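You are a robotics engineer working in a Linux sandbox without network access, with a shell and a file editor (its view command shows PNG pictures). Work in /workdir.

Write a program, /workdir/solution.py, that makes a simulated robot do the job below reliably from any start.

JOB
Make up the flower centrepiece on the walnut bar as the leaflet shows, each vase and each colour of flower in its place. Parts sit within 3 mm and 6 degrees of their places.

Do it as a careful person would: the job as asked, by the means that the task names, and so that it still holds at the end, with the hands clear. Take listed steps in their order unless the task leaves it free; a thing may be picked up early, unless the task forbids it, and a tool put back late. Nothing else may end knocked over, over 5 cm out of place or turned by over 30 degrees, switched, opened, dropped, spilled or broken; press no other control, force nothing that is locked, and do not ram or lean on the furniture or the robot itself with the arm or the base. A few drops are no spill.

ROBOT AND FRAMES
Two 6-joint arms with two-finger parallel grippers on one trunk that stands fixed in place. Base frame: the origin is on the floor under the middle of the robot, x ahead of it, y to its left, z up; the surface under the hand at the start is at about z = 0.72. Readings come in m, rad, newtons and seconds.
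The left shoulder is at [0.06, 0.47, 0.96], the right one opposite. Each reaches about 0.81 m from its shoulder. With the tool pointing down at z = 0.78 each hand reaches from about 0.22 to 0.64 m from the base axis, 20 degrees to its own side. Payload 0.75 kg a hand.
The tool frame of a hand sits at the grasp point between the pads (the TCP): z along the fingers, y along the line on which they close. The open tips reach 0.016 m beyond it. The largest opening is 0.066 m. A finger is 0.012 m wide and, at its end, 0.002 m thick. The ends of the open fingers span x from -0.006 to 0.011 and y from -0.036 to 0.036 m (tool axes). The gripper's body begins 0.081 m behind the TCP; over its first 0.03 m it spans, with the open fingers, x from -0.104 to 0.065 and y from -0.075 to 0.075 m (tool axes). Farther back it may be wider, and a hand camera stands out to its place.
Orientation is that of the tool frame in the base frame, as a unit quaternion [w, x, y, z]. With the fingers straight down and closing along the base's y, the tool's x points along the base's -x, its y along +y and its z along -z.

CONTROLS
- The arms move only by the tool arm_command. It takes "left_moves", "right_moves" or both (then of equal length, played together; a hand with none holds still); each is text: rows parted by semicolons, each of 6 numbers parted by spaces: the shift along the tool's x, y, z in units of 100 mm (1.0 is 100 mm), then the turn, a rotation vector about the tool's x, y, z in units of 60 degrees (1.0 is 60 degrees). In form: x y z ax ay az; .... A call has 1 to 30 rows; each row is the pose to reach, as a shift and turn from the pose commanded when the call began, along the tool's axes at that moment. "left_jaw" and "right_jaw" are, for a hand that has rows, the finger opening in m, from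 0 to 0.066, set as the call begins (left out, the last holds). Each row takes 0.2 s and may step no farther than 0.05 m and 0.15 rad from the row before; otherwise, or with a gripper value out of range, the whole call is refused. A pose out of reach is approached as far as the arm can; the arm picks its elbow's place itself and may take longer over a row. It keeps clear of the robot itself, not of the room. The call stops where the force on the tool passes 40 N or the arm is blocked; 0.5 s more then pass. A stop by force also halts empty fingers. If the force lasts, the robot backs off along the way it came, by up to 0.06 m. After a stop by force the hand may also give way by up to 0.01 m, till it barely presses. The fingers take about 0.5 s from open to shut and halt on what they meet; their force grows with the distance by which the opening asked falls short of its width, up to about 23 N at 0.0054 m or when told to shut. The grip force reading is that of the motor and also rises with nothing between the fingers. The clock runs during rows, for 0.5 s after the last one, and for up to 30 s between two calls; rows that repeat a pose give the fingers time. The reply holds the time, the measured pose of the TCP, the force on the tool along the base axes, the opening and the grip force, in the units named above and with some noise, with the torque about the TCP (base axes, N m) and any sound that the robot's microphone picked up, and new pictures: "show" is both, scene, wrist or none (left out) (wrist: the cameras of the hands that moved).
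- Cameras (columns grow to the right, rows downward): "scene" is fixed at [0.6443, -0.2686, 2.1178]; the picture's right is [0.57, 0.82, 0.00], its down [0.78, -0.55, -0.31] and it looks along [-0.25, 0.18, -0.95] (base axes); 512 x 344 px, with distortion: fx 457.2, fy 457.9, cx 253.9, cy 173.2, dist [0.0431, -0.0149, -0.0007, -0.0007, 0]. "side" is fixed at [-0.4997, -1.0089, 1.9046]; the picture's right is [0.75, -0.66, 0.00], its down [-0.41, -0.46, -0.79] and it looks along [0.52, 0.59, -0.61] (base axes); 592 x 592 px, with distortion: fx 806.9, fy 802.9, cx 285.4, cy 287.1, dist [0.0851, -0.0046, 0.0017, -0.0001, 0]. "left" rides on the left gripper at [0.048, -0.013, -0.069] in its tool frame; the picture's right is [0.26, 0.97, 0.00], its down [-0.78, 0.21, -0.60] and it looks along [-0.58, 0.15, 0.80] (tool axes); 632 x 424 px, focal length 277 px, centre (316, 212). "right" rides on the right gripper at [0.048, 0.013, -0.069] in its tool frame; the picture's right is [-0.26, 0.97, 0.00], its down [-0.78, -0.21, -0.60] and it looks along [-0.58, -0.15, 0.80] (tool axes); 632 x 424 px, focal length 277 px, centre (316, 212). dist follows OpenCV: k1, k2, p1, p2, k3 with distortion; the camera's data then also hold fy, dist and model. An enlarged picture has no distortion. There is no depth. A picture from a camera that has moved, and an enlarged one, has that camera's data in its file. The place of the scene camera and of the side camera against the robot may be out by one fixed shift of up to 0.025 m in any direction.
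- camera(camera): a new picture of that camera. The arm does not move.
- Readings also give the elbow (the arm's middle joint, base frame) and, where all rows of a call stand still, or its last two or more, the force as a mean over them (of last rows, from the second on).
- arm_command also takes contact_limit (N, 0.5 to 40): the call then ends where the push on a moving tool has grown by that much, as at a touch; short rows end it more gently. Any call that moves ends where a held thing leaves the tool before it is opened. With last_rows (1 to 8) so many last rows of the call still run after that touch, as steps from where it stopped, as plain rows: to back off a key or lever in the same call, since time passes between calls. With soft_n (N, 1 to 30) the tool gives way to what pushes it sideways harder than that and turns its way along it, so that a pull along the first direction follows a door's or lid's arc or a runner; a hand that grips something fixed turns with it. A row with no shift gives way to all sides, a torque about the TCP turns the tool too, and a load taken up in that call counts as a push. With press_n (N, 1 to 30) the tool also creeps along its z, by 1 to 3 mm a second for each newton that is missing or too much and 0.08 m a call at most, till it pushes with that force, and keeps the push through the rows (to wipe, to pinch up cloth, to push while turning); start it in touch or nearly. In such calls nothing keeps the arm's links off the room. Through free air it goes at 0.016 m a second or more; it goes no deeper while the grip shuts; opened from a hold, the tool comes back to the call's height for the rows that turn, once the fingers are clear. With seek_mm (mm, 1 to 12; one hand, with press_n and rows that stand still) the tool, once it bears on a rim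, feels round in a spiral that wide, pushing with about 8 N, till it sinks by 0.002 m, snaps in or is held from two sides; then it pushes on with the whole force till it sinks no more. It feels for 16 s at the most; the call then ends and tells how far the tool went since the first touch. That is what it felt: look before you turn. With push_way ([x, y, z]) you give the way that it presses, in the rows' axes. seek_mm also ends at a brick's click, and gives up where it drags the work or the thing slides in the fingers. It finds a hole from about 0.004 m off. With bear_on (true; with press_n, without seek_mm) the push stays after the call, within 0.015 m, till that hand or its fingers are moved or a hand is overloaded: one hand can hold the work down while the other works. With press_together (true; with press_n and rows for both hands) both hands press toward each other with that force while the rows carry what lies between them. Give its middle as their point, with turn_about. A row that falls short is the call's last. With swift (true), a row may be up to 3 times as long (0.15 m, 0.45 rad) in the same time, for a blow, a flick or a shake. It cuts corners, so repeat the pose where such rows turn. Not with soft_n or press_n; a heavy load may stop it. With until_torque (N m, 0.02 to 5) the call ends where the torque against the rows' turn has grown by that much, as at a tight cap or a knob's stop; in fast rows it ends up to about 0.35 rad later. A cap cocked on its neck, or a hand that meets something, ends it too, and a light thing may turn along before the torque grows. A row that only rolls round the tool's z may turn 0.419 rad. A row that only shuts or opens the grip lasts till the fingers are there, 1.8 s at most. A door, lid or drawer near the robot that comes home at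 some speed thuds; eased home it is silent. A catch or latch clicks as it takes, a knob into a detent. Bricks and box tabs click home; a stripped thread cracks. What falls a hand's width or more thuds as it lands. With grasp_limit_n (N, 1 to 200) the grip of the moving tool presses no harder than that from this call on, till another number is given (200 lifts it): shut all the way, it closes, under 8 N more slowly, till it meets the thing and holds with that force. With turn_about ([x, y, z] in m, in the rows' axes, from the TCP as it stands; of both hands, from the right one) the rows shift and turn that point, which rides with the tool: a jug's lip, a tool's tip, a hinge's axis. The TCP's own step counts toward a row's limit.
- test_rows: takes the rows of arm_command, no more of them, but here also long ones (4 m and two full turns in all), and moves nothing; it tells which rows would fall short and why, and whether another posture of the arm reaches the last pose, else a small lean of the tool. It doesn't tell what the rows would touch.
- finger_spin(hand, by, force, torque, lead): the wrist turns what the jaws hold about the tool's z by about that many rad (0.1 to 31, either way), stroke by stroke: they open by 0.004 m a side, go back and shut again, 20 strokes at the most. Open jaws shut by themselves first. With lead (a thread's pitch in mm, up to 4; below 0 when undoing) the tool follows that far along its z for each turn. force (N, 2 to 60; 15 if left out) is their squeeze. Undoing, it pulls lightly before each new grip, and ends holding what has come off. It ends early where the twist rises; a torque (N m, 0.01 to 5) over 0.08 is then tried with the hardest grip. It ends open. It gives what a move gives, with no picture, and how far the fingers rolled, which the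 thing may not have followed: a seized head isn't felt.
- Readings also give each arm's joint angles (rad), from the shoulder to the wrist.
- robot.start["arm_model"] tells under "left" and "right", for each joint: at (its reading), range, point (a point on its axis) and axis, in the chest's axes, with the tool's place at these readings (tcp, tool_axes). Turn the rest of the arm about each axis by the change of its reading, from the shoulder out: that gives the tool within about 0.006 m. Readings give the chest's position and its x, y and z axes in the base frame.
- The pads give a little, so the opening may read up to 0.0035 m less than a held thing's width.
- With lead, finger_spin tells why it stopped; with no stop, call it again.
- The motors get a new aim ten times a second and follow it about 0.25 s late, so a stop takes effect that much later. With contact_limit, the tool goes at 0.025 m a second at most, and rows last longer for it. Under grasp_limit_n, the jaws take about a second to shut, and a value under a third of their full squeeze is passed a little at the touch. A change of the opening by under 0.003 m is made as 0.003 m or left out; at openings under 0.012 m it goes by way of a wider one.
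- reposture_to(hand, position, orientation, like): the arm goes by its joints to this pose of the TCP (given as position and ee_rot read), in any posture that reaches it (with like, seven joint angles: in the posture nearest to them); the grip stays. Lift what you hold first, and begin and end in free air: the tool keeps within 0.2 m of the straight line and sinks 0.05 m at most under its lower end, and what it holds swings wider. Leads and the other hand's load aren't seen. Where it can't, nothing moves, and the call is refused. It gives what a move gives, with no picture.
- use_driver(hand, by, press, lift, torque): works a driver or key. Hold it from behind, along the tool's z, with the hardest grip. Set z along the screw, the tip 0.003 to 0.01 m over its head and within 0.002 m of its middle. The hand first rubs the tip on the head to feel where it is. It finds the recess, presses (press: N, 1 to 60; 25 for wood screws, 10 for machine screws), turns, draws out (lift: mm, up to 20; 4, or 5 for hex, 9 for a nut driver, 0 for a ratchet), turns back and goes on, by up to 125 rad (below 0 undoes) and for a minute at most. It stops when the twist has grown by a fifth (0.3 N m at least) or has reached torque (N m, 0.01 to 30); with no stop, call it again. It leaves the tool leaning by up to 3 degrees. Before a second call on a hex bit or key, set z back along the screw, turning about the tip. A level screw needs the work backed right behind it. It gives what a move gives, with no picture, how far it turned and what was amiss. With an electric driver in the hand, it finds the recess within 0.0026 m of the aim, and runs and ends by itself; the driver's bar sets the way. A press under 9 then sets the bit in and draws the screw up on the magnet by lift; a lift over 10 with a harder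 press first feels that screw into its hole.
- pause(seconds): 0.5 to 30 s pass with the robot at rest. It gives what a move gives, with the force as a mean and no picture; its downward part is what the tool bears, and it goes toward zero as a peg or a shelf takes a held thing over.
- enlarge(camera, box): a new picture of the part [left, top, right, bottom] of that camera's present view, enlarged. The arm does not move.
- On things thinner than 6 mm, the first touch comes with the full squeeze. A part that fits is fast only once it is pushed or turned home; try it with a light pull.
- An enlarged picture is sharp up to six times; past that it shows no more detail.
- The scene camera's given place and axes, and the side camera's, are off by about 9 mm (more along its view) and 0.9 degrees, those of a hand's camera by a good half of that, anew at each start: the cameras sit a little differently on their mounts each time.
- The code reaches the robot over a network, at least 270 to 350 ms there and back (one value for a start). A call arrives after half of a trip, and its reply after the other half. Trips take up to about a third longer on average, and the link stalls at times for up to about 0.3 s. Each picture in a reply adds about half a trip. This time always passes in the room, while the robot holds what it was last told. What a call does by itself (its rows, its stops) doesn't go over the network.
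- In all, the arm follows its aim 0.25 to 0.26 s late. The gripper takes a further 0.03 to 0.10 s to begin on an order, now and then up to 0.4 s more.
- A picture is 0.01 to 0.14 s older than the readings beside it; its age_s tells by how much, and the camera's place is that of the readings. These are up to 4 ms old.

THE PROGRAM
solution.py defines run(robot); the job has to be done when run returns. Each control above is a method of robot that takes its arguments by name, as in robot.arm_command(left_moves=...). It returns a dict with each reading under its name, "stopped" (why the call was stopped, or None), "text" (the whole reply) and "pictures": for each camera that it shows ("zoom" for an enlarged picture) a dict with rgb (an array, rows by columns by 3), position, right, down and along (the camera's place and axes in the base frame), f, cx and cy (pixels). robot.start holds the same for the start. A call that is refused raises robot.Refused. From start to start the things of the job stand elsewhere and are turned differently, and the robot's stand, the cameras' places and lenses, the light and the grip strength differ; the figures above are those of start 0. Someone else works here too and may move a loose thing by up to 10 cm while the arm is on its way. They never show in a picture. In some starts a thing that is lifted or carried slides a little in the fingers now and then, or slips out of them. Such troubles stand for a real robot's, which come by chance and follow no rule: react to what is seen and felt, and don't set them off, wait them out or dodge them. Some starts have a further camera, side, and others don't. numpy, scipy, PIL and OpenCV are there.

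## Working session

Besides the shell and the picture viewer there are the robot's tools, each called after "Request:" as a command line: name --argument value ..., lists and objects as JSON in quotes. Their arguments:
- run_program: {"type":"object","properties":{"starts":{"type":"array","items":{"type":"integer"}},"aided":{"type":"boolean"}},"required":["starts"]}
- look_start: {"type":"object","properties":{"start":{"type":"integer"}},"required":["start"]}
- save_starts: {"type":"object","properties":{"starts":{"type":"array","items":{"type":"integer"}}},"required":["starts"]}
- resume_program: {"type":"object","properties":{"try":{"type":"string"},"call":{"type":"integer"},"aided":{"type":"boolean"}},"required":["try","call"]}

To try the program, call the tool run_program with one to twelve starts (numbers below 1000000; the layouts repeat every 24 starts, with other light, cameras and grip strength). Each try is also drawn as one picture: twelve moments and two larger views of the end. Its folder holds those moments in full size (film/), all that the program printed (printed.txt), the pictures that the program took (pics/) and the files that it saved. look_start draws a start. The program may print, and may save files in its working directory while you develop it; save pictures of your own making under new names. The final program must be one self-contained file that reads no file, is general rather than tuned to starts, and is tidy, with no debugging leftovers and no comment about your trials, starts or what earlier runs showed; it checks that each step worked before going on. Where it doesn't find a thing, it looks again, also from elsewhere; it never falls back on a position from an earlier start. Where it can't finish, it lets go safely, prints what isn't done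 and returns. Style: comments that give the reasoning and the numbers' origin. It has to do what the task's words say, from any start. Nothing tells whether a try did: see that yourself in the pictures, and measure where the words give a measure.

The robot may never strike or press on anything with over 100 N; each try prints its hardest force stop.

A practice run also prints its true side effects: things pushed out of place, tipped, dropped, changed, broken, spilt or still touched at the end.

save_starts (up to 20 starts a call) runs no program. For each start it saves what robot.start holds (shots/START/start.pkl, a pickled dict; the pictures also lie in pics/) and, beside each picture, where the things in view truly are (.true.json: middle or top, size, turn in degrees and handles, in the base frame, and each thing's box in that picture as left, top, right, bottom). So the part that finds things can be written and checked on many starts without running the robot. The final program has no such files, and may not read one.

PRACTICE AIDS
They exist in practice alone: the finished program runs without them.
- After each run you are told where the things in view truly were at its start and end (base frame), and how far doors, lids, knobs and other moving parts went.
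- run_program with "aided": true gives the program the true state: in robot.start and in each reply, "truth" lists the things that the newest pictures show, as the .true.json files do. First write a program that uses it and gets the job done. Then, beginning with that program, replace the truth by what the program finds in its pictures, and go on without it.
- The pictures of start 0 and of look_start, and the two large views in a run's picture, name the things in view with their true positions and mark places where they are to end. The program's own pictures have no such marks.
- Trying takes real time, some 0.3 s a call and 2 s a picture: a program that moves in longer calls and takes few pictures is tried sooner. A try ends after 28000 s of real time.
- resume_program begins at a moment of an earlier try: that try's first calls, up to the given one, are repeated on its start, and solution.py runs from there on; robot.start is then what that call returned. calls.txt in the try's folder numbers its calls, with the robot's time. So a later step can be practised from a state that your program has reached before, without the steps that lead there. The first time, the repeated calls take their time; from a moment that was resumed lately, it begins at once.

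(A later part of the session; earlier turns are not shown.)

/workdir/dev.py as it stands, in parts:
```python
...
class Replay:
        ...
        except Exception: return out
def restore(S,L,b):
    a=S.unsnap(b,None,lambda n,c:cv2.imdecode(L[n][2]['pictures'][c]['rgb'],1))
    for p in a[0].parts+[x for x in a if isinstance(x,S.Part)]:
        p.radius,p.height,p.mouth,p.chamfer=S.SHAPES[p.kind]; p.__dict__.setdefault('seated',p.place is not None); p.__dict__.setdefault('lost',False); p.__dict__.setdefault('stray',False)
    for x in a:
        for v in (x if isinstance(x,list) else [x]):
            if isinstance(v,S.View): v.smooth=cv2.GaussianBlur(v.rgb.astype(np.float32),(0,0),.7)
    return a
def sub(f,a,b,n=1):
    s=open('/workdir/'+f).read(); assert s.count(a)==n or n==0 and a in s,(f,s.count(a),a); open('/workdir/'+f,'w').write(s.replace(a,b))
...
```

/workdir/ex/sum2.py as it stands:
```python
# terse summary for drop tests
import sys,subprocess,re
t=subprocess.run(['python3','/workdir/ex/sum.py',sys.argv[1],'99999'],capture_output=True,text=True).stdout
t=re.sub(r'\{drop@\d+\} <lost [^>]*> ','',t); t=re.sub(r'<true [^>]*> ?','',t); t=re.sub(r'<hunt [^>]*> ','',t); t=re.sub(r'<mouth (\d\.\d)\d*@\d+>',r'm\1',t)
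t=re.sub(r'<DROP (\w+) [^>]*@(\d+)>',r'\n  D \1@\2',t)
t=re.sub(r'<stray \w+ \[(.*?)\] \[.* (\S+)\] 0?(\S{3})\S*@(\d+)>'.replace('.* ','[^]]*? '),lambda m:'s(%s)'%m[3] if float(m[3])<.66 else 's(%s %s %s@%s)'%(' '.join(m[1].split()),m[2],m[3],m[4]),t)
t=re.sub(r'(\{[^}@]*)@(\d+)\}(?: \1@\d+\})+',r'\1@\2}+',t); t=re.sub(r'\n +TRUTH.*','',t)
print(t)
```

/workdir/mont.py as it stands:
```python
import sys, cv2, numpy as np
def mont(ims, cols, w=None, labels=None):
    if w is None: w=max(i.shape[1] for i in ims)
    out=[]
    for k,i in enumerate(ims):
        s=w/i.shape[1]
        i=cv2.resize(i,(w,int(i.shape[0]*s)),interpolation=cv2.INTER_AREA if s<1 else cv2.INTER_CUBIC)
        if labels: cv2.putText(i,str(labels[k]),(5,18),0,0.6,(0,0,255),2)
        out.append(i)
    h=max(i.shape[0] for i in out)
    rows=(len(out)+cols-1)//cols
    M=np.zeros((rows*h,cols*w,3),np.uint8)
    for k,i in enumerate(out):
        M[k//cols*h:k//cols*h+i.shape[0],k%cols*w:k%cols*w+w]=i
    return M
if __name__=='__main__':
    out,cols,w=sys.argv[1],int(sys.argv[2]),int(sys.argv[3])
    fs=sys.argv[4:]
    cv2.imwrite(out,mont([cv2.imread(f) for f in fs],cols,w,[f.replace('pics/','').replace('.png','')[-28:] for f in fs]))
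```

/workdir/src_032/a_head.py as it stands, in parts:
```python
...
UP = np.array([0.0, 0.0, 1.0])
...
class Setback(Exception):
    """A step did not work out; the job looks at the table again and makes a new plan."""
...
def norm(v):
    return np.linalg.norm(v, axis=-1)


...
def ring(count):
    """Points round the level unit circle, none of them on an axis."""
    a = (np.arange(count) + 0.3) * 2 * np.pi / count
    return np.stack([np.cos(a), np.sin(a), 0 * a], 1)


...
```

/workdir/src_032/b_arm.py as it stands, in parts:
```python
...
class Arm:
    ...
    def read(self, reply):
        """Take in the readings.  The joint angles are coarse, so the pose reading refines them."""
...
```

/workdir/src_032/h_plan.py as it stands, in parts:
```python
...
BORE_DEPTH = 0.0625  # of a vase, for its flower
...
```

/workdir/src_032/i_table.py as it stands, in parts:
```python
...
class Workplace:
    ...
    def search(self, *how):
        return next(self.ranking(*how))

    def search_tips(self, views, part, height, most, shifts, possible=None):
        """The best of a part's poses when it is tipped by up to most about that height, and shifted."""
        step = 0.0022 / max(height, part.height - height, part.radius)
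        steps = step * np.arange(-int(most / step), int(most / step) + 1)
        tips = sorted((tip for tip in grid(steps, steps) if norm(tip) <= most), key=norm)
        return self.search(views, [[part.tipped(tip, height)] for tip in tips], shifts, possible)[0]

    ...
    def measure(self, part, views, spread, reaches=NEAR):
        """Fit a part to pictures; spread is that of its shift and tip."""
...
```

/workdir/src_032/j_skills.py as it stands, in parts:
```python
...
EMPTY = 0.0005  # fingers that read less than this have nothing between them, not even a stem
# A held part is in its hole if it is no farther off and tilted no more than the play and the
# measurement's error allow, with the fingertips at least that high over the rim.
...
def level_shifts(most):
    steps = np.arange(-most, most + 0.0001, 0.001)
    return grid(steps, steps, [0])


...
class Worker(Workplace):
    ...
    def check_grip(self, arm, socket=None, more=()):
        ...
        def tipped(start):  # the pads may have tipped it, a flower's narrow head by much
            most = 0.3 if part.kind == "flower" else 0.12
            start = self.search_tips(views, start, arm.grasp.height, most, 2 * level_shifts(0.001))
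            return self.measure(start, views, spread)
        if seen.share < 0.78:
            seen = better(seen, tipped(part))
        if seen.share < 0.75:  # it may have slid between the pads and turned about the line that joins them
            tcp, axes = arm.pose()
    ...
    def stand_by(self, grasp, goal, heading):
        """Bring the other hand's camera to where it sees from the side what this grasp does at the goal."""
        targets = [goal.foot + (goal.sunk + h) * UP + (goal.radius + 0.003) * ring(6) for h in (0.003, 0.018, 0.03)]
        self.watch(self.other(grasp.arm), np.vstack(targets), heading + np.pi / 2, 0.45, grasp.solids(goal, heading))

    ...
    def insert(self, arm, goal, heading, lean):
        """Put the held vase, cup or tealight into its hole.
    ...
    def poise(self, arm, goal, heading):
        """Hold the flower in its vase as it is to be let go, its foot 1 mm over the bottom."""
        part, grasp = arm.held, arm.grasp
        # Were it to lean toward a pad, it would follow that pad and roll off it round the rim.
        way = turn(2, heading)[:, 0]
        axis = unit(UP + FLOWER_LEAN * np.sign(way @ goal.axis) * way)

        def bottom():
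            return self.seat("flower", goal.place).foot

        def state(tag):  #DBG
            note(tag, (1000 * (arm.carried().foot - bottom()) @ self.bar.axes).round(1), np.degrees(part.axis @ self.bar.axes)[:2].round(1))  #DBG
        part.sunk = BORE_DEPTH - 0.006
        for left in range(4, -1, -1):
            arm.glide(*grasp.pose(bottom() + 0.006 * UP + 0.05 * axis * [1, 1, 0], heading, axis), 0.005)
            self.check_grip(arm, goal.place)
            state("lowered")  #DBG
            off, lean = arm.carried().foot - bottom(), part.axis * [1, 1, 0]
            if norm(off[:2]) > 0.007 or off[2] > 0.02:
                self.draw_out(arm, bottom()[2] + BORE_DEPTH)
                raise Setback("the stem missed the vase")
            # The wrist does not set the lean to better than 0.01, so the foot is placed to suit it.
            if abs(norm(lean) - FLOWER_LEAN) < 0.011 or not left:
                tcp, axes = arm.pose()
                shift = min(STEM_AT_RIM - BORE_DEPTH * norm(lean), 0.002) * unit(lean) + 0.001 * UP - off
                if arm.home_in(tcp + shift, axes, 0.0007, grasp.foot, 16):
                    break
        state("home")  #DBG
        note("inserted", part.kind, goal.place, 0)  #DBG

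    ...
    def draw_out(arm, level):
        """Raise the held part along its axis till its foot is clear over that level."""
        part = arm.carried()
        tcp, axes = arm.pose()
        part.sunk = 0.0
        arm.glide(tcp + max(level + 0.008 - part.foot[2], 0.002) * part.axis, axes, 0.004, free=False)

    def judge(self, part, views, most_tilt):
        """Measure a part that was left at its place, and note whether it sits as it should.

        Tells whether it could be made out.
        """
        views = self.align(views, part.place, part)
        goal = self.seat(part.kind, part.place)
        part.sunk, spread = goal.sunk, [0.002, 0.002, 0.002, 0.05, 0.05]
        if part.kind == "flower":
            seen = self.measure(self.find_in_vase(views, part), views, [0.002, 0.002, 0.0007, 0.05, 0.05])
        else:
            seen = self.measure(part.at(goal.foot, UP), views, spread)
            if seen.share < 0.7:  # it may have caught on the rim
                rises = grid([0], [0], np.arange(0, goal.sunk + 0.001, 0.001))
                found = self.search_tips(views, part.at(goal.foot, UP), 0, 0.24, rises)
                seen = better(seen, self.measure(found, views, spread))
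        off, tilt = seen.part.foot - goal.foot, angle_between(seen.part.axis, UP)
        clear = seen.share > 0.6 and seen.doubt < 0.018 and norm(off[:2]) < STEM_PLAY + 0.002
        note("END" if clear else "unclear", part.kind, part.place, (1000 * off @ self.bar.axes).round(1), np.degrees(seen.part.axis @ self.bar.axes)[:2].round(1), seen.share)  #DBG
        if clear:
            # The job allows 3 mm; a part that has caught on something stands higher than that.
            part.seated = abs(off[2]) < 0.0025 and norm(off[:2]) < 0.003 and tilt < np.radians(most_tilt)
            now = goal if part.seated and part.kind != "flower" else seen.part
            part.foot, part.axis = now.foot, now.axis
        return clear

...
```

```bash
cd /workdir && awk -F'[][ ]' '$2>=1228 && $2<=1262' runs/031_start90/notes.txt | cut -c1-170; cat src/d_things.py | sed -n 1,117p
```

```text
[1228 2813s] home [ 0.  -1.8  0.6] [-0.7 -1.5]
[1228 2813s] inserted flower 4 0
[1233 2820s] align 275 330 [ 0.3  0.2 -0.2] [[0.1, 0.2, 0.5], [-0.2, -0.3, -0.1]]
[1233 2820s] measure flower [[47, 55], [25, 48]] [-0.1  0.7  0.7  2.7  7.7] 0.67 0.006
[1233 2820s] END flower 4 [1.7 3.4 0.7] [-0.4  0.3] 0.6741
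[1233 2820s] REPLAN
[1233 2820s] === in place 0.3528
[1233 2820s] NB reseat 4 ('right', 0.073, 65) 8.0000
[1233 2820s] way right 0.7800 0.0056
[1234 2828s] way left 0.7800 0.0164
[1234 2828s] watch left 0.7548 0.2600 [-189.3377   36.    ]
[1239 2835s] align 313 369 [ 0.1 -0.   0.9] [[0.1, 0.4, 0.6], [-0.1, -0.4, -0.0]]
[1239 2835s] measure flower [[29, 29], [12, 13]] [-0.8 -0.7 -0.  50.2 30.5] 0.98 0.013
[1239 2835s] END flower 4 [-0.5 -1.3  0. ] [-0.6 -2.3] 0.9762
[1245 2846s] shut [-0.1  0.5 -0. ] 0.0027
[1249 2850s] align 249 314 [-0.3 -0.4  0.8] [[0.5, 0.3, 0.7], [-0.4, -0.2, 0.3]]
[1249 2850s] measure flower [[4, 4], [10, 10]] [-0.2 -0.9 -0.   5.9  1.1] 0.47 0.030
[1249 2850s] measure flower [[5, 5], [4, 12]] [ 0.4 -0.3  0.  -8.   4.1] 0.30 0.030
[1249 2850s] measure flower [[4, 4], [7, 7]] [ 0.8 -0.8  0.   3.1  1.3] 0.37 0.030
[1249 2850s] measure flower [[4, 4], [6, 6]] [ 0.9  0.4  0.  -0.1  0.4] 0.33 0.030
[1249 2850s] SETBACK the flower cannot be made out in the fingers
[1249 2850s] way left 0.7800 0.0174
[1252 2862s] find_bar 423 491 [0.4 0.6 5.2]
[1252 2862s] === plan flower white 4 held 0.5611 direct 0.2740 relay 0.0000
[1252 2862s] way right 0.9300 0.0020
[1253 2868s] way left 0.7800 0.0441
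[1253 2868s] watch left 0.7049 0.3300 [-149.3599   28.    ]
[1258 2878s] align 232 260 [ 0.7 -0.3 -0.2] [[0.2, 0.3, 0.7], [-0.5, -0.2, 0.2]]
[1258 2878s] measure flower [[47, 48], [87, 88]] [ 0.2 -1.  -0.9  7.4  7.3] 0.99 0.006
[1258 2878s] insert flower 4 right 0 [ 0.91  0.55  1.73 -1.71  0.7   2.14]
[1262 2884s] align 250 300 [-0.1 -0.2  0.1] [[0.5, 0.2, 0.5], [-0.4, -0.1, 0.2]]
[1262 2884s] measure flower [[49, 50], [83, 85]] [ 0.1 -0.4 -0.3  0.1 -1.6] 0.98 0.006


# ---------------------------------------------------------------------------------- the things

# The bar, measured in enlarged pictures.  Its x runs from the leaflet's left to its right, its
# y away from the robot: seven vase sockets at the back, three cup sockets in front.
BAR_HALF = np.array([0.185, 0.060, 0.015])
BAR_TOP = TABLE + 0.030
SOCKETS = np.array([[0.052 * k, 0.028, 0] for k in range(-3, 4)] + [[0.104 * k, -0.026, 0] for k in (-1, 0, 1)])
SOCKET_RADII = [0.0134] * 7 + [0.0234] * 3
MIDDLE_CUP = 8


def box_distance(points, middle, axes, half):
    d = abs((points - middle) @ axes) - half
    return norm(np.maximum(d, 0)) + np.minimum(d.max(-1), 0)


class Bar:
    """The walnut bar, lying on the table."""

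    def __init__(self, x, y, yaw, filled=()):
        self.place = np.array([x, y, yaw], float)
        self.axes = turn(2, yaw)
        self.top = np.array([x, y, BAR_TOP])
        self.ahead = yaw + np.pi / 2  # the bearing from its front to its back
        self.filled = filled  # sockets with a part in them, whose rims say nothing

    def moved(self, x):
        return Bar(*(self.place + x), self.filled)

    def socket(self, index):
        return self.top + self.axes @ SOCKETS[index]

    def over_sockets(self):
        return self.top + SOCKETS @ self.axes.T + 0.003 * UP

    def outline(self, eye):
        """The rims of its sockets, and its edges."""
        pieces = []
        for index, radius in enumerate(SOCKET_RADII):
            out = ring(28 if index < 7 else 40) @ self.axes.T
            pieces.append((self.socket(index) + radius * out, out[:, [1, 0, 2]] * [-1, 1, 0], out,
                           1, index not in self.filled))
        for i, count in ((0, 22), (1, 64)):
            along = self.axes[:, 1 - i]
            run = np.linspace(-0.96, 0.96, count)[:, None] * BAR_HALF[1 - i] * along
            for out in (self.axes[:, i], -self.axes[:, i]):
                middle = self.top + BAR_HALF[i] * out
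                # Where the side is in view, the top's edge lies between two faces of walnut and
                # the lighter table begins at the foot; elsewhere it begins at the top's edge.
                in_view = unit(eye - middle) @ out
                pieces.append((middle + run, along, out, int(in_view < 0), True))
                pieces.append((middle + run - 2 * BAR_HALF[2] * UP, along, out, 1, in_view > 0.06))
        return Outline(pieces)

    def distance(self, points):
        return box_distance(points, self.top - BAR_HALF[2] * UP, self.axes, BAR_HALF)

    def probes(self, gap):
        """Pairs of points astride the edges, the first of each on the lighter side."""
        outline = self.outline(self.top + UP)
        points, out = outline.points[outline.facing][::2], outline.out[outline.facing][::2]
        return points + gap * out, points - gap * out


def lightness(view, blur):
    return np.log(cv2.GaussianBlur(view.rgb[..., 1].astype(np.float32), (0, 0), blur) + 10)


def spot_bar(view, filled=()):
    """Search the whole table for the bar: dark sockets in a slab that is darker than the table."""
    xs, ys = np.arange(0.15, 0.95, 0.002), np.arange(-0.6, 0.6, 0.002)
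    picture, _ = view.plan(xs, ys, BAR_TOP, lightness(view, 0.7))
    slopes = [cv2.Sobel(picture, cv2.CV_32F, *order) / 8 for order in ((0, 1), (1, 0))]
    size = np.hypot(*slopes) + 0.03  # edges count by their direction, hardly by their contrast
    best = (-1.0, None)
    for yaw in np.radians(np.arange(-130, -49, 2)):
        outline = Bar(0, 0, yaw, filled).outline(UP * 2)
        keep = outline.facing
        cells = np.round(outline.points[keep, :2] / 0.002).astype(int) + 100
        score = 0
        for i in (0, 1):
            kernel = np.zeros((201, 201), np.float32)
            np.add.at(kernel, tuple(cells.T), outline.out[keep, i] / keep.sum())
            score = score + cv2.filter2D(slopes[i] / size, -1, kernel, borderType=cv2.BORDER_CONSTANT)
        row, column = np.unravel_index(score.argmax(), score.shape)
        if score.max() > best[0]:
            best = (score.max(), Bar(xs[row], ys[column], yaw, filled))
    note("spot_bar", best[0], best[1].place)  #DBG
    return best[1] if best[0] > 0.25 else None


def first_aim(view, bar, hidden):
    """A rough camera correction for an uncalibrated hand: slide the bar's pattern over the picture.

    The range covers 6 degrees of wrist error together with the scene camera's 35 mm.
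    """
    picture = lightness(view, 1.5)
    light, dark = bar.probes(0.004)
    shifts = grid(*[np.arange(-72, 73, 3)] * 2)[:, None]
    open_air = (~hidden).astype(np.float32)
    best = (-np.inf,)
    for rise, roll in grid([-0.03, -0.015, 0, 0.015, 0.03], np.radians(np.arange(-8, 9, 2))):
        trial = view.nudged(np.r_[0, 0, rise, 0, 0, roll])
        a, b = trial.project(light) + shifts, trial.project(dark) + shifts
        contrast = np.clip(sample(picture, a) - sample(picture, b), -0.25, 0.25)
        score = np.sum(contrast * sample(open_air, b) * view.inside(b), 1)
        if score.max() > best[0]:
            best = (score.max(), trial.project(dark) + shifts[score.argmax()])
    x, keep = np.zeros(6), view.inside(best[1])
    for _ in range(4):
        trials = [view.nudged(x + d).project(dark[keep]).ravel() for d in np.vstack([np.zeros(6), 1e-5 * np.eye(6)])]
        slope = (np.array(trials[1:]) - trials[0]).T / 1e-5
        hold = np.diag([1e5] * 3 + [1e3] * 3)
        x += np.linalg.solve(slope.T @ slope + hold, slope.T @ (best[1][keep].ravel() - trials[0]) - hold @ x)
    return x
```

```bash
cd /workdir
python3 - <<'EOF'
import sys; sys.path.insert(0,'/workdir')
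from dev import sub
sub('src/j_skills.py','''            start = self.search_tips(views, start, arm.grasp.height, most, 2 * level_shifts(0.001))
            return self.measure(start, views, spread)
''','''            start = self.search_tips(views, start, arm.grasp.height, most, 2 * level_shifts(0.001))
            found = self.measure(start, views, spread)
            # If only one picture shows a flower, any tilt along that view fits it.
            return seen if part.kind == "flower" and found.doubt > CLEAR_TILT else found
''')
sub('src/j_skills.py','''clear = seen.share > 0.6 and seen.doubt < 0.018 and''','''clear = seen.share > 0.6 and seen.doubt < CLEAR_TILT and''')
sub('src/j_skills.py','''# A held part is in its hole if''','''CLEAR_TILT = 0.018  # the doubt of a tilt is about 0.005 if two pictures show it, and 0.028 if one does
# A held part is in its hole if''')
sub('src/j_skills.py','''        targets = [goal.foot + (goal.sunk + h) * UP + (goal.radius + 0.003) * ring(6) for h in (0.003, 0.018, 0.03)]
''','''        heights = (0.003, 0.018, 0.03) + (0.045, 0.06) * grasp.by_stem  # fingers on a stem cover the lower ones
        targets = [goal.foot + (goal.sunk + h) * UP + (goal.radius + 0.003) * ring(6) for h in heights]
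''')
sub('src/j_skills.py','''        part.sunk = BORE_DEPTH - 0.006
        for left''','''        inside, part.sunk = part.sunk > 0, BORE_DEPTH - 0.006
        for left''')
sub('src/j_skills.py','''            if norm(off[:2]) > 0.007 or off[2] > 0.02:
                self.draw_out(arm, bottom()[2] + BORE_DEPTH)
                raise Setback("the stem missed the vase")
''','''            if norm(off[:2]) > 0.007 or off[2] > 0.02:
                if inside:  # it is jammed or measured wrongly, and a jammed stem would draw the vase out with it
                    break
                self.draw_out(arm, bottom()[2] + BORE_DEPTH)
                raise Setback("the stem missed the vase")
            inside = True
''')
EOF
cat harness.py | head -80; cat build.py
```

```text
# ---- development harness (not part of the final program) ----
import pickle as _pk, time as _tm, traceback as _tb
np.set_printoptions(precision=4, suppress=True, linewidth=200)
_S = {'n': 0, 'f': None, 't': 0, 'pics': {}, 'snaps': None}
def note(*a):
    s = '[%d %.0fs] ' % (_S['n'], _S['t']) + ' '.join(('%.4f' % x if isinstance(x, float) else str(x)) for x in a)
    if _S['f']: _S['f'].write(s + '\n'); _S['f'].flush()
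    else: print(s)
def _pack(r):
    d = dict(r); d['pictures'] = {c: dict(p, rgb=cv2.imencode('.png', np.asarray(p['rgb']), [cv2.IMWRITE_PNG_COMPRESSION, 1])[1]) for c, p in (r.get('pictures') or {}).items()}
    return d
class _Logged:
    def __init__(s, robot):
        s.r = robot; s.start = robot.start; s.Refused = robot.Refused; s.f = open('log.pkl', 'wb'); _pk.dump(('start', {}, _pack(s.start)), s.f)
    def __getattr__(s, name):
        def call(**k):
            _S['n'] += 1
            try: r = getattr(s.r, name)(**k)
            except s.Refused as e:
                _pk.dump((name, k, {'refused': str(e)}), s.f); s.f.flush(); note('REFUSED', name, e); raise
            _S['pics'].update({id(p['rgb']): (_S['n'], c, p['rgb'].shape) for c, p in (r.get('pictures') or {}).items()})
            _S['t'] = r.get('time', _S['t']); _pk.dump((name, k, _pack(r)), s.f); s.f.flush(); return r
        return call
_run = run
def run(robot):
    _S['f'] = open('notes.txt', 'w'); _S['snaps'] = open('snaps.pkl', 'wb'); t0 = _tm.time()
    try: _run(_Logged(robot))
    except Exception:
        note(_tb.format_exc()); print('CRASH', _tb.format_exc()[-300:])
    if 'truth' in robot.start:
        T = robot.camera(camera='scene')['truth']; b = [t for t in T if 'bar' in t['name']]
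        if b:
            B = Bar(*b[0]['centre'][:2], np.radians(b[0]['yaw'])); o = []
            for t in T:
                if t is not b[0]:
                    c = np.array(t['centre']); d = [norm((c - B.socket(i))[:2]) for i in range(10)]; i = int(np.argmin(d))
                    if 'chrys' in t['name'] or d[i] > .003 or t['tilt'] > 2: o.append('%s%d:%.0f/%d' % (t['name'][:2], i, 1000 * d[i], t['tilt']))
            note('TRUTH', len(T), ' '.join(sorted(o)))
    note('END real %.0f s cpu %.0f s' % (_tm.time() - t0, _tm.process_time()))
def dump(job):
    v = job.view; d = dict(v.__dict__, smooth=None, rgb=np.clip(v.rgb, 0, 255).astype(np.uint8))
    _pk.dump((d, job.bar.place, [a.calibration for a in job.arms], job.camera.correction), open('ov.pkl', 'wb'))
import io as _io
class _Out(_pk.Pickler):
    def persistent_id(s, o):
        if isinstance(o, type) and globals().get(o.__name__) is o and o.__module__ not in ('builtins',) and not o.__module__.startswith(('scipy', 'numpy')): return ('cls', o.__name__)
        if isinstance(o, _Logged): return ('robot',)
        if isinstance(o, np.ndarray) and o.ndim == 3 and o.size > 50000:
            k = _S['pics'].get(id(o))
            if not k and _S.get('keep') and o.shape[1] > 1000 and any(o is v.rgb for v in _S['keep']): return ('png', cv2.imencode('.png', np.clip(o, 0, 255).astype(np.uint8))[1].tobytes())
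            return ('img',) + (k[:2] if k and o.dtype == np.uint8 else (None, None))
class _In(_pk.Unpickler):
    robot = None; images = None
    def persistent_load(s, k):
        if k[0] == 'cls': return globals()[k[1]]
        if k[0] == 'robot': return s.robot
        if k[0] == 'png': return cv2.imdecode(np.frombuffer(k[1], np.uint8), 1)
        return s.images(*k[1:]) if s.images and k[1] is not None else np.zeros((424, 632, 3), np.uint8)
def snap(tag, *a):
    if not _S['snaps']: return
    _S['keep'] = [v for v in a if isinstance(v, View)]
    b = _io.BytesIO(); _Out(b).dump(a); _pk.dump((_S['n'], tag, b.getvalue()), _S['snaps']); _S['snaps'].flush()
def unsnap(b, robot=None, images=None):
    u = _In(_io.BytesIO(b)); u.robot, u.images = robot, images; return u.load()
import glob,sys,re
src=''.join(open(f).read() for f in sorted(glob.glob('/workdir/src/[a-y]_*.py')))
mode=sys.argv[1] if len(sys.argv)>1 else 'dev'
if mode=='final':
    src=''.join(l for l in src.splitlines(True) if not l.rstrip().endswith('#DBG'))
else:
    if len(sys.argv)>2: src+=open(sys.argv[2]).read()
    src+=open('/workdir/harness.py').read()
compile(src,'solution.py','exec')
open('/workdir/solution.py','w').write(src); print(len(src.splitlines()),'lines')
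```

```bash
cd /workdir && python3 - <<'EOF'
import sys; sys.path.insert(0,'/workdir')
from dev import sub
sub('dev.py',"def restore(S,L,b):\n","def restore(S,L,b):\n    sys.modules['__main__'].Refused=Replay.Refused\n")
import re,glob
for f in sorted(glob.glob('/workdir/runs/03[12]_start*/notes.txt')):
    L=open(f).read().splitlines()
    for i,l in enumerate(L[:-2]):
        if 'measure flower' in l and 'measure flower' in L[i+1] and 'align' in L[i-1]:
            a=l.split(); 
            if float(a[-2])<0.78:
                print(f[-19:-10],a[0],re.search(r'\[\[.*?\]\]',l)[0],a[-2:], '->', re.sub(r'\s+',' ',L[i+1].split('flower')[1]), '|', L[i+2].split('s] ')[1][:40])
EOF
```

```text
1_start88 [768 [[80, 87], [34, 112]] ['0.44', '0.004'] ->  [[88, 146], [13, 111]] [ 1.3 -0.4 -0.6 12.7 3.7] 0.26 0.005 | measure flower [[68, 81], [109, 114]] [-
1_start89 [893 [[62, 73], [41, 113]] ['0.49', '0.004'] ->  [[58, 71], [113, 113]] [ -0.6 -0.6 1.2 -37. 24.9] 0.93 0.004 | REPLAN
1_start90 [1249 [[4, 4], [10, 10]] ['0.47', '0.030'] ->  [[5, 5], [4, 12]] [ 0.4 -0.3 0. -8. 4.1] 0.30 0.030 | measure flower [[4, 4], [7, 7]] [ 0.8 -0
1_start91 [1055 [[53, 55], [41, 72]] ['0.70', '0.004'] ->  [[50, 54], [62, 75]] [ 0.2 -0.7 0.8 -9.6 -14.2] 0.87 0.004 | insert flower 2 right 0 [ 1.14  0.9   0.
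1_start95 [1209 [[35, 42], [32, 115]] ['0.41', '0.006'] ->  [[40, 44], [111, 114]] [ 0.8 -0.1 0.1 16.2 12.9] 0.96 0.005 | slide along 2.0000
1_start96 [1211 [[50, 60], [59, 81]] ['0.77', '0.003'] ->  [[51, 60], [59, 81]] [-0.1 0. -0. 0.1 1.5] 0.78 0.003 | align 229 294 [-1.  -0.1 -1.6] [[1.1, 0.
_start102 [854 [[52, 54], [35, 113]] ['0.44', '0.004'] ->  [[56, 56], [107, 114]] [-0.8 -0.3 -0. 3.8 -7.3] 0.96 0.004 | insert flower 1 right 0 [ 0.98  0.84  0.
_start102 [1101 [[42, 54], [24, 80]] ['0.45', '0.004'] ->  [[26, 52], [70, 78]] [ 0. 0.9 -1.2 -13.5 -44.8] 0.65 0.005 | measure flower [[31, 55], [67, 76]] [-0.
_start103 [1031 [[61, 64], [29, 51]] ['0.71', '0.005'] ->  [[61, 64], [29, 51]] [ -1.6 1. 0.8 16.5 -16.3] 0.71 0.005 | measure flower [[61, 64], [29, 51]] [-1.
_start103 [1112 [[4, 8], [18, 45]] ['0.42', '0.028'] ->  [[5, 8], [32, 37]] [ 1.4 -1.7 0.6 -21.2 37.4] 0.82 0.027 | lowered [-2.1 -3.8  8.5] [-5.3  4.9]
_start103 [1136 [[4, 4], [35, 47]] ['0.76', '0.028'] ->  [[4, 4], [42, 52]] [ 0.9 0. -0.6 -11.5 6.2] 0.82 0.029 | lowered [ 1.7 -3.9  1.5] [-4.9  1. ]
_start103 [1140 [[3, 3], [23, 47]] ['0.52', '0.028'] ->  [[2, 4], [49, 58]] [ 1.3 0.1 1.3 -7.8 11.1] 0.82 0.029 | lowered [  7.8 -11.1   3.4] [-5.9  5.8]
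_start103 [1149 [[6, 40], [76, 95]] ['0.36', '0.011'] ->  [[39, 41], [85, 98]] [ -0.6 -0.4 -0.9 -43.3 -33.2] 0.89 0.005 | slide along 9.0000
_start105 [1007 [[38, 97], [99, 113]] ['0.53', '0.003'] ->  [[86, 92], [102, 114]] [ -0.8 0.2 0.2 -3.6 -20.9] 0.91 0.003 | REPLAN
_start105 [1161 [[51, 54], [32, 101]] ['0.46', '0.004'] ->  [[49, 53], [91, 111]] [ 0.7 0.1 -0.4 -0.5 5.3] 0.85 0.004 | REPLAN
_start106 [862 [[61, 67], [30, 116]] ['0.40', '0.004'] ->  [[46, 51], [110, 114]] [ 0.1 0.4 1.4 13.4 -26.5] 0.95 0.005 | REPLAN
2_start98 [798 [[48, 70], [42, 50]] ['0.75', '0.006'] ->  [[47, 70], [42, 49]] [-0.2 0.4 -0.2 35.7 -4.2] 0.75 0.006 | lowered [ 1.4 -1.4  3.2] [-0.1  2.1]
2_start98 [822 [[44, 70], [45, 51]] ['0.74', '0.006'] ->  [[49, 70], [42, 50]] [ 0.5 0.1 -0.3 -17.2 20.6] 0.76 0.006 | lowered [ 0.9 -0.9  5.3] [0.1 2.1]
```

```bash
cd /workdir && cat ex/t11.py; python3 ex/sum2.py 030 | cut -c1-700
```

```text
# mini job in which each kind is dropped once on its way
_MINI = [('tall', None, 3), ('short', None, 2), ('cup', None, 8), ('tealight', None, 8), ('flower', 'red', 3), ('flower', 'white', 2)]
def _to_do(self):
    done = [(part.kind, part.place) for part in self.parts if part.seated]
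    return [s for s in _MINI if (s[0], s[2]) not in done]
Job.to_do = _to_do
_travel = Workplace.travel
def _slippery(self, arm, goal, jaw=None):
    D = self.__dict__.setdefault('_d', [np.random.default_rng(int(abs(self.robot.start['left_position'][0]) * 1e4)), set()])
    p = arm.held
    if p and (p.kind, p.colour) not in D[1] and not self.other(arm).held:
        D[1].add((p.kind, p.colour))
        spare, path = self.way(arm, goal, arm.width)
        arm.follow(path[:max(2, int(len(path) * D[0].uniform(.1, .8)))])
        arm.set_jaw(arm.grasp.thickness + .008); arm.set_jaw(JAW_MAX)
        note('NB DROP', p.colour or p.kind, arm.carried().foot.round(2)); self.robot.pause(seconds=3)
        arm.width = 0.0
        raise Setback('drop')
    return _travel(self, arm, goal, jaw)
Workplace.travel = _slippery
_survey = Job.survey
def _told(self):
    if self.upset and 'truth' in self.robot.start:
        self.park(*self.arms)
        T = [t for t in self.robot.camera(camera='scene')['truth'] if t['tilt'] > 15 and 'leaflet' not in t['name'] and 'card' not in t['name']]
        T = str([(t['name'][:5], t['tilt'], t['centre']) for t in T])
        if T != self.__dict__.get('_T', '[]'): note('NB true', T)
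        self._T = T
    _survey(self)
Job.survey = _told
_persist = Job.persist
def _go_on(self, action, done):
    try: _persist(self, action, done)
    except Setback as e:
        if self.bar_at_first is None or not self.to_do(): raise
        step = self.to_do()[0]; note('NB GIVE UP', step); self.leave()
        _MINI.remove(step)
        if step[0] in ('tall', 'short', 'cup'): _MINI[:] = [s for s in _MINI if s[2] != step[2]]
        gone = [p for p in self.parts if p.stray]
        for i, (k, c, places) in enumerate(STEPS):
            if (k, c) in missing(self.parts): STEPS[i] = (k, c, places[:-1])
Job.persist = _go_on
MOST_SETBACKS = 6
LAST_TILTS = (9,)
Job.review = lambda *a: None
FRESH_TILT = 10
start80 
  D tall@95 ta3 
  D short@168 s(0.454 0.189 0.732 0.02 .72@186) m0.4 sh2 <gone short 2@243> {short does not sit right@243} <gone short 2@281> <stray short [0.502 0.2   0.733] [ 0.9  -0.44 -0.  ] 0.8371@286> m0.3 R@309 > <stray short [0.376 0.007 0.755] [ 0.01  0.   -1.  ] 0.8009@370> m0.3 
  D cup@385 s(0.319 -0.094 0.743 -0.01 .89@404) m0.6 H cu8 
  D tealight@484 te8 
  D red@540 <stray flower [ 0.613 -0.346  0.788] [ 0.01 -0.01 -1.  ] 0.9280@558> H fl3 2.7d 
  D white@661 s(0.258 -0.315 0.732 0.17 .94@679) R@700 H {stem missed the vase@738}+ R@767 {stem missed the vase@784}+ <put aside flower [0.354 0.053 0.748] [ 0.83 -0.54  0.16]@822> s(0.292 0.078 0.733 0.15 .93@846) {stem missed the vase@875} <GIVE UP ('flower', 'white', 2)@875> <put aside flower [0.351 0.035 0.752] [ 0.54 -0.83  0.13]@875> <inspect@882> 

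start81 
  D tall@94 <stray tall [0.566 0.134 0.763] [ 1.    0.01 -0.  ] 0.9270@113> m0.1 H ta3 
  D short@195 <gone short 2@234> s(0.522 0.081 0.762 -0.01 .96@238) m0.9 sh2 
  D cup@301 cu8 
  D tealight@365 te8x2@413 
  D red@438 <stray flower [0.641 0.059 0.735] [-0.06 -0.99  0.1 ] 0.9286@456> {no way to bring a flower to socket 4@458}+ <GIVE UP ('flower', 'red', 3)@483> 
  D white@503 s(.64) s(0.332 -0.084 0.732 0.15 .94@528) fl2 2.3d <inspect@559> 

start82 
  D tall@96 s(0.515 0.014 0.763 -0.02 .93@115) m0.9 H ta3 
  D short@200 s(0.474 -0.411 0.732 -0.05 .84@219) m0.0 {no way to bring a short to socket 3@223}+ <GIVE UP ('short', None, 2)@253> 
  D cup@270 <stray cup [ 0.411 -0.027  0.768] [ 0.02 -0.    1.  ] 0.9267@288> cu8 
  D tealight@345 te8 
  D red@412 s(0.411 -0.417 0.734 0.01 .79@430) s(.62) s(.50) fl3 2.9d <inspect@477> 

start83 
  D tall@95 <stray tall [0.345 0.081 0.732] [ 0.27 -0.96 -0.  ] 0.9085@115> m0.2 > ta3 
  D short@208 <stray short [0.451 0.346 0.73 ] [-0.3   0.95  0.  ] 0.8707@226> m0.7 sh2 
  D cup@284 cu8 
  D tealight@347 te8 
  D red@406 s(.65) s(0.571 -0.4 0.734 0.15 .96@430) R@450 H fl3 2.9d 
  D white@512 s(0.294 -0.036 0.732 0.16 .90@530) fl2 8.0d (-0 3.8 0.1 0.1 -8 0.9@568) R@568 <reseat 2 ('left', 0.126, 40) -28.0000@568> 8.4d (0.4 4.2 -0.1 0.1 -8.4 0.9@574) fl2 2.3d <inspect@593> 

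start84 
  D tall@95 <stray tall [0.343 0.234 0.732] [-1.   -0.02  0.  ] 0.9540@115> m0.1 {no way to bring a tall to socket 4@118}+ <GIVE UP ('tall', None, 3)@148> 
  D short@166 s(0.467 0.208 0.732 -0.01 .97@185) m0.4 s(.44) <stray short [0.479 0.375 0.73 ] [ 0.36  0.93 -0.  ] 0.8685@196> m0.9 sh2 
  D cup@253 <gone cup 8@292> s(0.481 -0.037 0.76 0.75 .92@298) cu8 
  D tealight@349 te8 
  D white@413 s(.50) s(0.431 -0.145 0.725 0.01 .95@438) <put aside tall [0.281 0.041 0.74 ] [-0.17  0.99  0.  ]@447> {no way to bring a flower to socket 3@451} s(0.275 0.072 0.733 -0.02 .97@468) m0.3 <put aside tall [0.341 0.088 0.743] [ 0.17 -0.98 -0.  ]@481> {no way to bring a flower to socket 3@485} s(0.347 0.064 0.733] [ 0.19 -0.98 0. ] 0.9307@501> m0.1 <put aside tall [0.301 0.048 0.742] [ 0.17 -0.99 0. ]@515> {no way to bring a flower to socket 3@519} <stray tall [0.305 0.022 0.733 0.02 .92@535) m0.2 <put aside tall [0.371 0.088 0.742] [ 0.17 -0.99  0.  ]@550> {no way to bring a flower to socket 3@554} s(0.375 0.063 0.733] [-0.19 0.98 0. ] 0.9137@572> m0.2 {tall is not where it was@581

start85 
  D tall@96 <stray tall [0.3   0.235 0.732] [-0.9   0.43  0.  ] 0.9194@116> m0.8 H ta3 
  D short@197 R@221 sh2 
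  D cup@262 <gone cup 8@301> s(.54) s(0.462 -0.043 0.76 0.77 .89@311) > cu8 
  D tealight@401 te8 
  D red@465 s(0.587 -0.077 0.787 -1. .93@483) H fl3 2.4d 
  D white@562 s(0.524 -0.194 0.752 -0.17 .97@581) H fl2 2.8d <inspect@632> 
start86 
  D tall@94 <gone tall 3@132> <stray tall [0.48  0.022 0.762] [-0.97  0.22 -0.  ] 0.9482@136> m0.7 ta3 
  D short@207 s(0.513 0.306 0.732 0.03 .90@225) m0.8 H > sh2 
  D cup@338 cu8 
  D tealight@405 te8 
  D red@475 s(0.54 -0.056 0.751 -0.21 .89@493) {no way to bring a flower to socket 4@494}+ <GIVE UP ('flower', 'red', 3)@524> 
  D white@542 s(0.583 0.2 0.726 0.16 .94@567) {no way to bring a flower to socket 3@568}+ <GIVE UP ('flower', 'white', 2)@598> <inspect@598> 

start87 
  D tall@93 <stray tall [0.407 0.343 0.733] [-0.85  0.53  0.  ] 0.9118@111> m0.8 ta3 
  D short@172 R@197 sh2 
  D cup@244 cu8 
  D tealight@304 te8 
  D red@368 s(0.378 -0.311 0.729 0.12 .77@386) s(.54) fl3 2.8d s(0.609 -0.318 0.768 0.06 .71@444) s(.58) s(0.377 -0.307 0.73 0.26 .74@454) 
  D white@470 s(0.42 -0.181 0.786 -1. .97@487) R@509 H fl2 1.8d <inspect@555> 
```

```bash
cd /workdir && for f in runs/02[578]_start*/notes.txt runs/03[12]_start*/notes.txt; do grep -H "NB lost\|no longer in\|left the tool\|STOP" $f | cut -c6-150 | head -4; done; ls runs | grep -c "02[578]_\|03[12]_"
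```

```text
025_start24/notes.txt:[2025 4044s] STOP left stopped in row 19 (left hand): the held thing left the tool; the commanded pose is now the measured 
025_start24/notes.txt:[2025 4044s] SETBACK the left arm stopped: stopped in row 19 (left hand): the held thing left the tool; the commanded pose 
025_start24/notes.txt:[2025 4044s] NB lost flower [0.253 0.482 0.96 ] 0.0000
025_start30/notes.txt:[289 704s] STOP left stopped in row 5 (left hand): the held thing left the tool; the commanded pose is now the measured one
025_start30/notes.txt:[289 704s] SETBACK the left arm stopped: stopped in row 5 (left hand): the held thing left the tool; the commanded pose is 
025_start30/notes.txt:[289 704s] NB lost short [0.459 0.249 0.8  ] 0.0000
025_start34/notes.txt:[157 365s] STOP left stopped in row 5 (left hand): the held thing left the tool; the commanded pose is now the measured one
025_start34/notes.txt:[157 365s] SETBACK the left arm stopped: stopped in row 5 (left hand): the held thing left the tool; the commanded pose is 
025_start34/notes.txt:[157 365s] NB lost tall [0.588 0.365 0.819] 0.0000
027_start40/notes.txt:[1730 3937s] STOP right chest axes: [[1.0, 0.0, 0.0], [0.0, 1.0, 0.0], [0.0, 0.0, 1.0]]
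027_start40/notes.txt:[1746 3977s] STOP right chest axes: [[1.0, 0.0, 0.0], [0.0, 1.0, 0.0], [0.0, 0.0, 1.0]]
027_start43/notes.txt:[1361 3285s] STOP right chest axes: [[1.0, 0.0, 0.0], [0.0, 1.0, 0.0], [0.0, 0.0, 1.0]]
027_start63/notes.txt:[290 696s] STOP left stopped in row 6 (left hand): the held thing left the tool; the commanded pose is now the measured one
027_start63/notes.txt:[290 696s] SETBACK the left arm stopped: stopped in row 6 (left hand): the held thing left the tool; the commanded pose is 
027_start63/notes.txt:[290 696s] NB lost short [0.512 0.369 0.836] 0.0000
027_start63/notes.txt:[1133 2753s] STOP left stopped in row 20 (left hand): the held thing left the tool; the commanded pose is now the measured 
028_start44/notes.txt:[196 447s] STOP left chest axes: [[1.0, 0.0, 0.0], [0.0, 1.0, 0.0], [0.0, 0.0, 1.0]]
028_start52/notes.txt:[287 758s] STOP left stopped in row 4 (left hand): the held thing left the tool; the commanded pose is now the measured one
028_start52/notes.txt:[287 758s] SETBACK the left arm stopped: stopped in row 4 (left hand): the held thing left the tool; the commanded pose is 
028_start52/notes.txt:[287 758s] NB lost short [0.464 0.306 0.735] 0.0000
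028_start54/notes.txt:[1717 4935s] STOP right stopped in row 16 (right hand): the held thing left the tool; the commanded pose is now the measure
028_start54/notes.txt:[1717 4935s] SETBACK the right arm stopped: stopped in row 16 (right hand): the held thing left the tool; the commanded pos
028_start54/notes.txt:[1717 4935s] NB lost flower [0.299 0.105 0.731] 0.0000
031_start92/notes.txt:[543 1349s] STOP left stopped in row 12 (left hand): the held thing left the tool; the commanded pose is now the measured o
031_start92/notes.txt:[543 1349s] SETBACK the left arm stopped: stopped in row 12 (left hand): the held thing left the tool; the commanded pose i
031_start92/notes.txt:[543 1349s] NB lost cup [0.422 0.081 0.772] 0.0000
031_start96/notes.txt:[626 1464s] STOP right stopped in row 14 (right hand): the held thing left the tool; the commanded pose is now the measured
031_start96/notes.txt:[626 1464s] SETBACK the right arm stopped: stopped in row 14 (right hand): the held thing left the tool; the commanded pose
031_start96/notes.txt:[626 1464s] NB lost cup [ 0.37  -0.138  0.791] 0.0000
56
```

```bash
cd /workdir && python3 build.py dev && rm -rf src_033 && cp -r src src_033; df -h /workdir | tail -1
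```

```text
2806 lines
/dev/vda        252G   24G   58G  30% /
```

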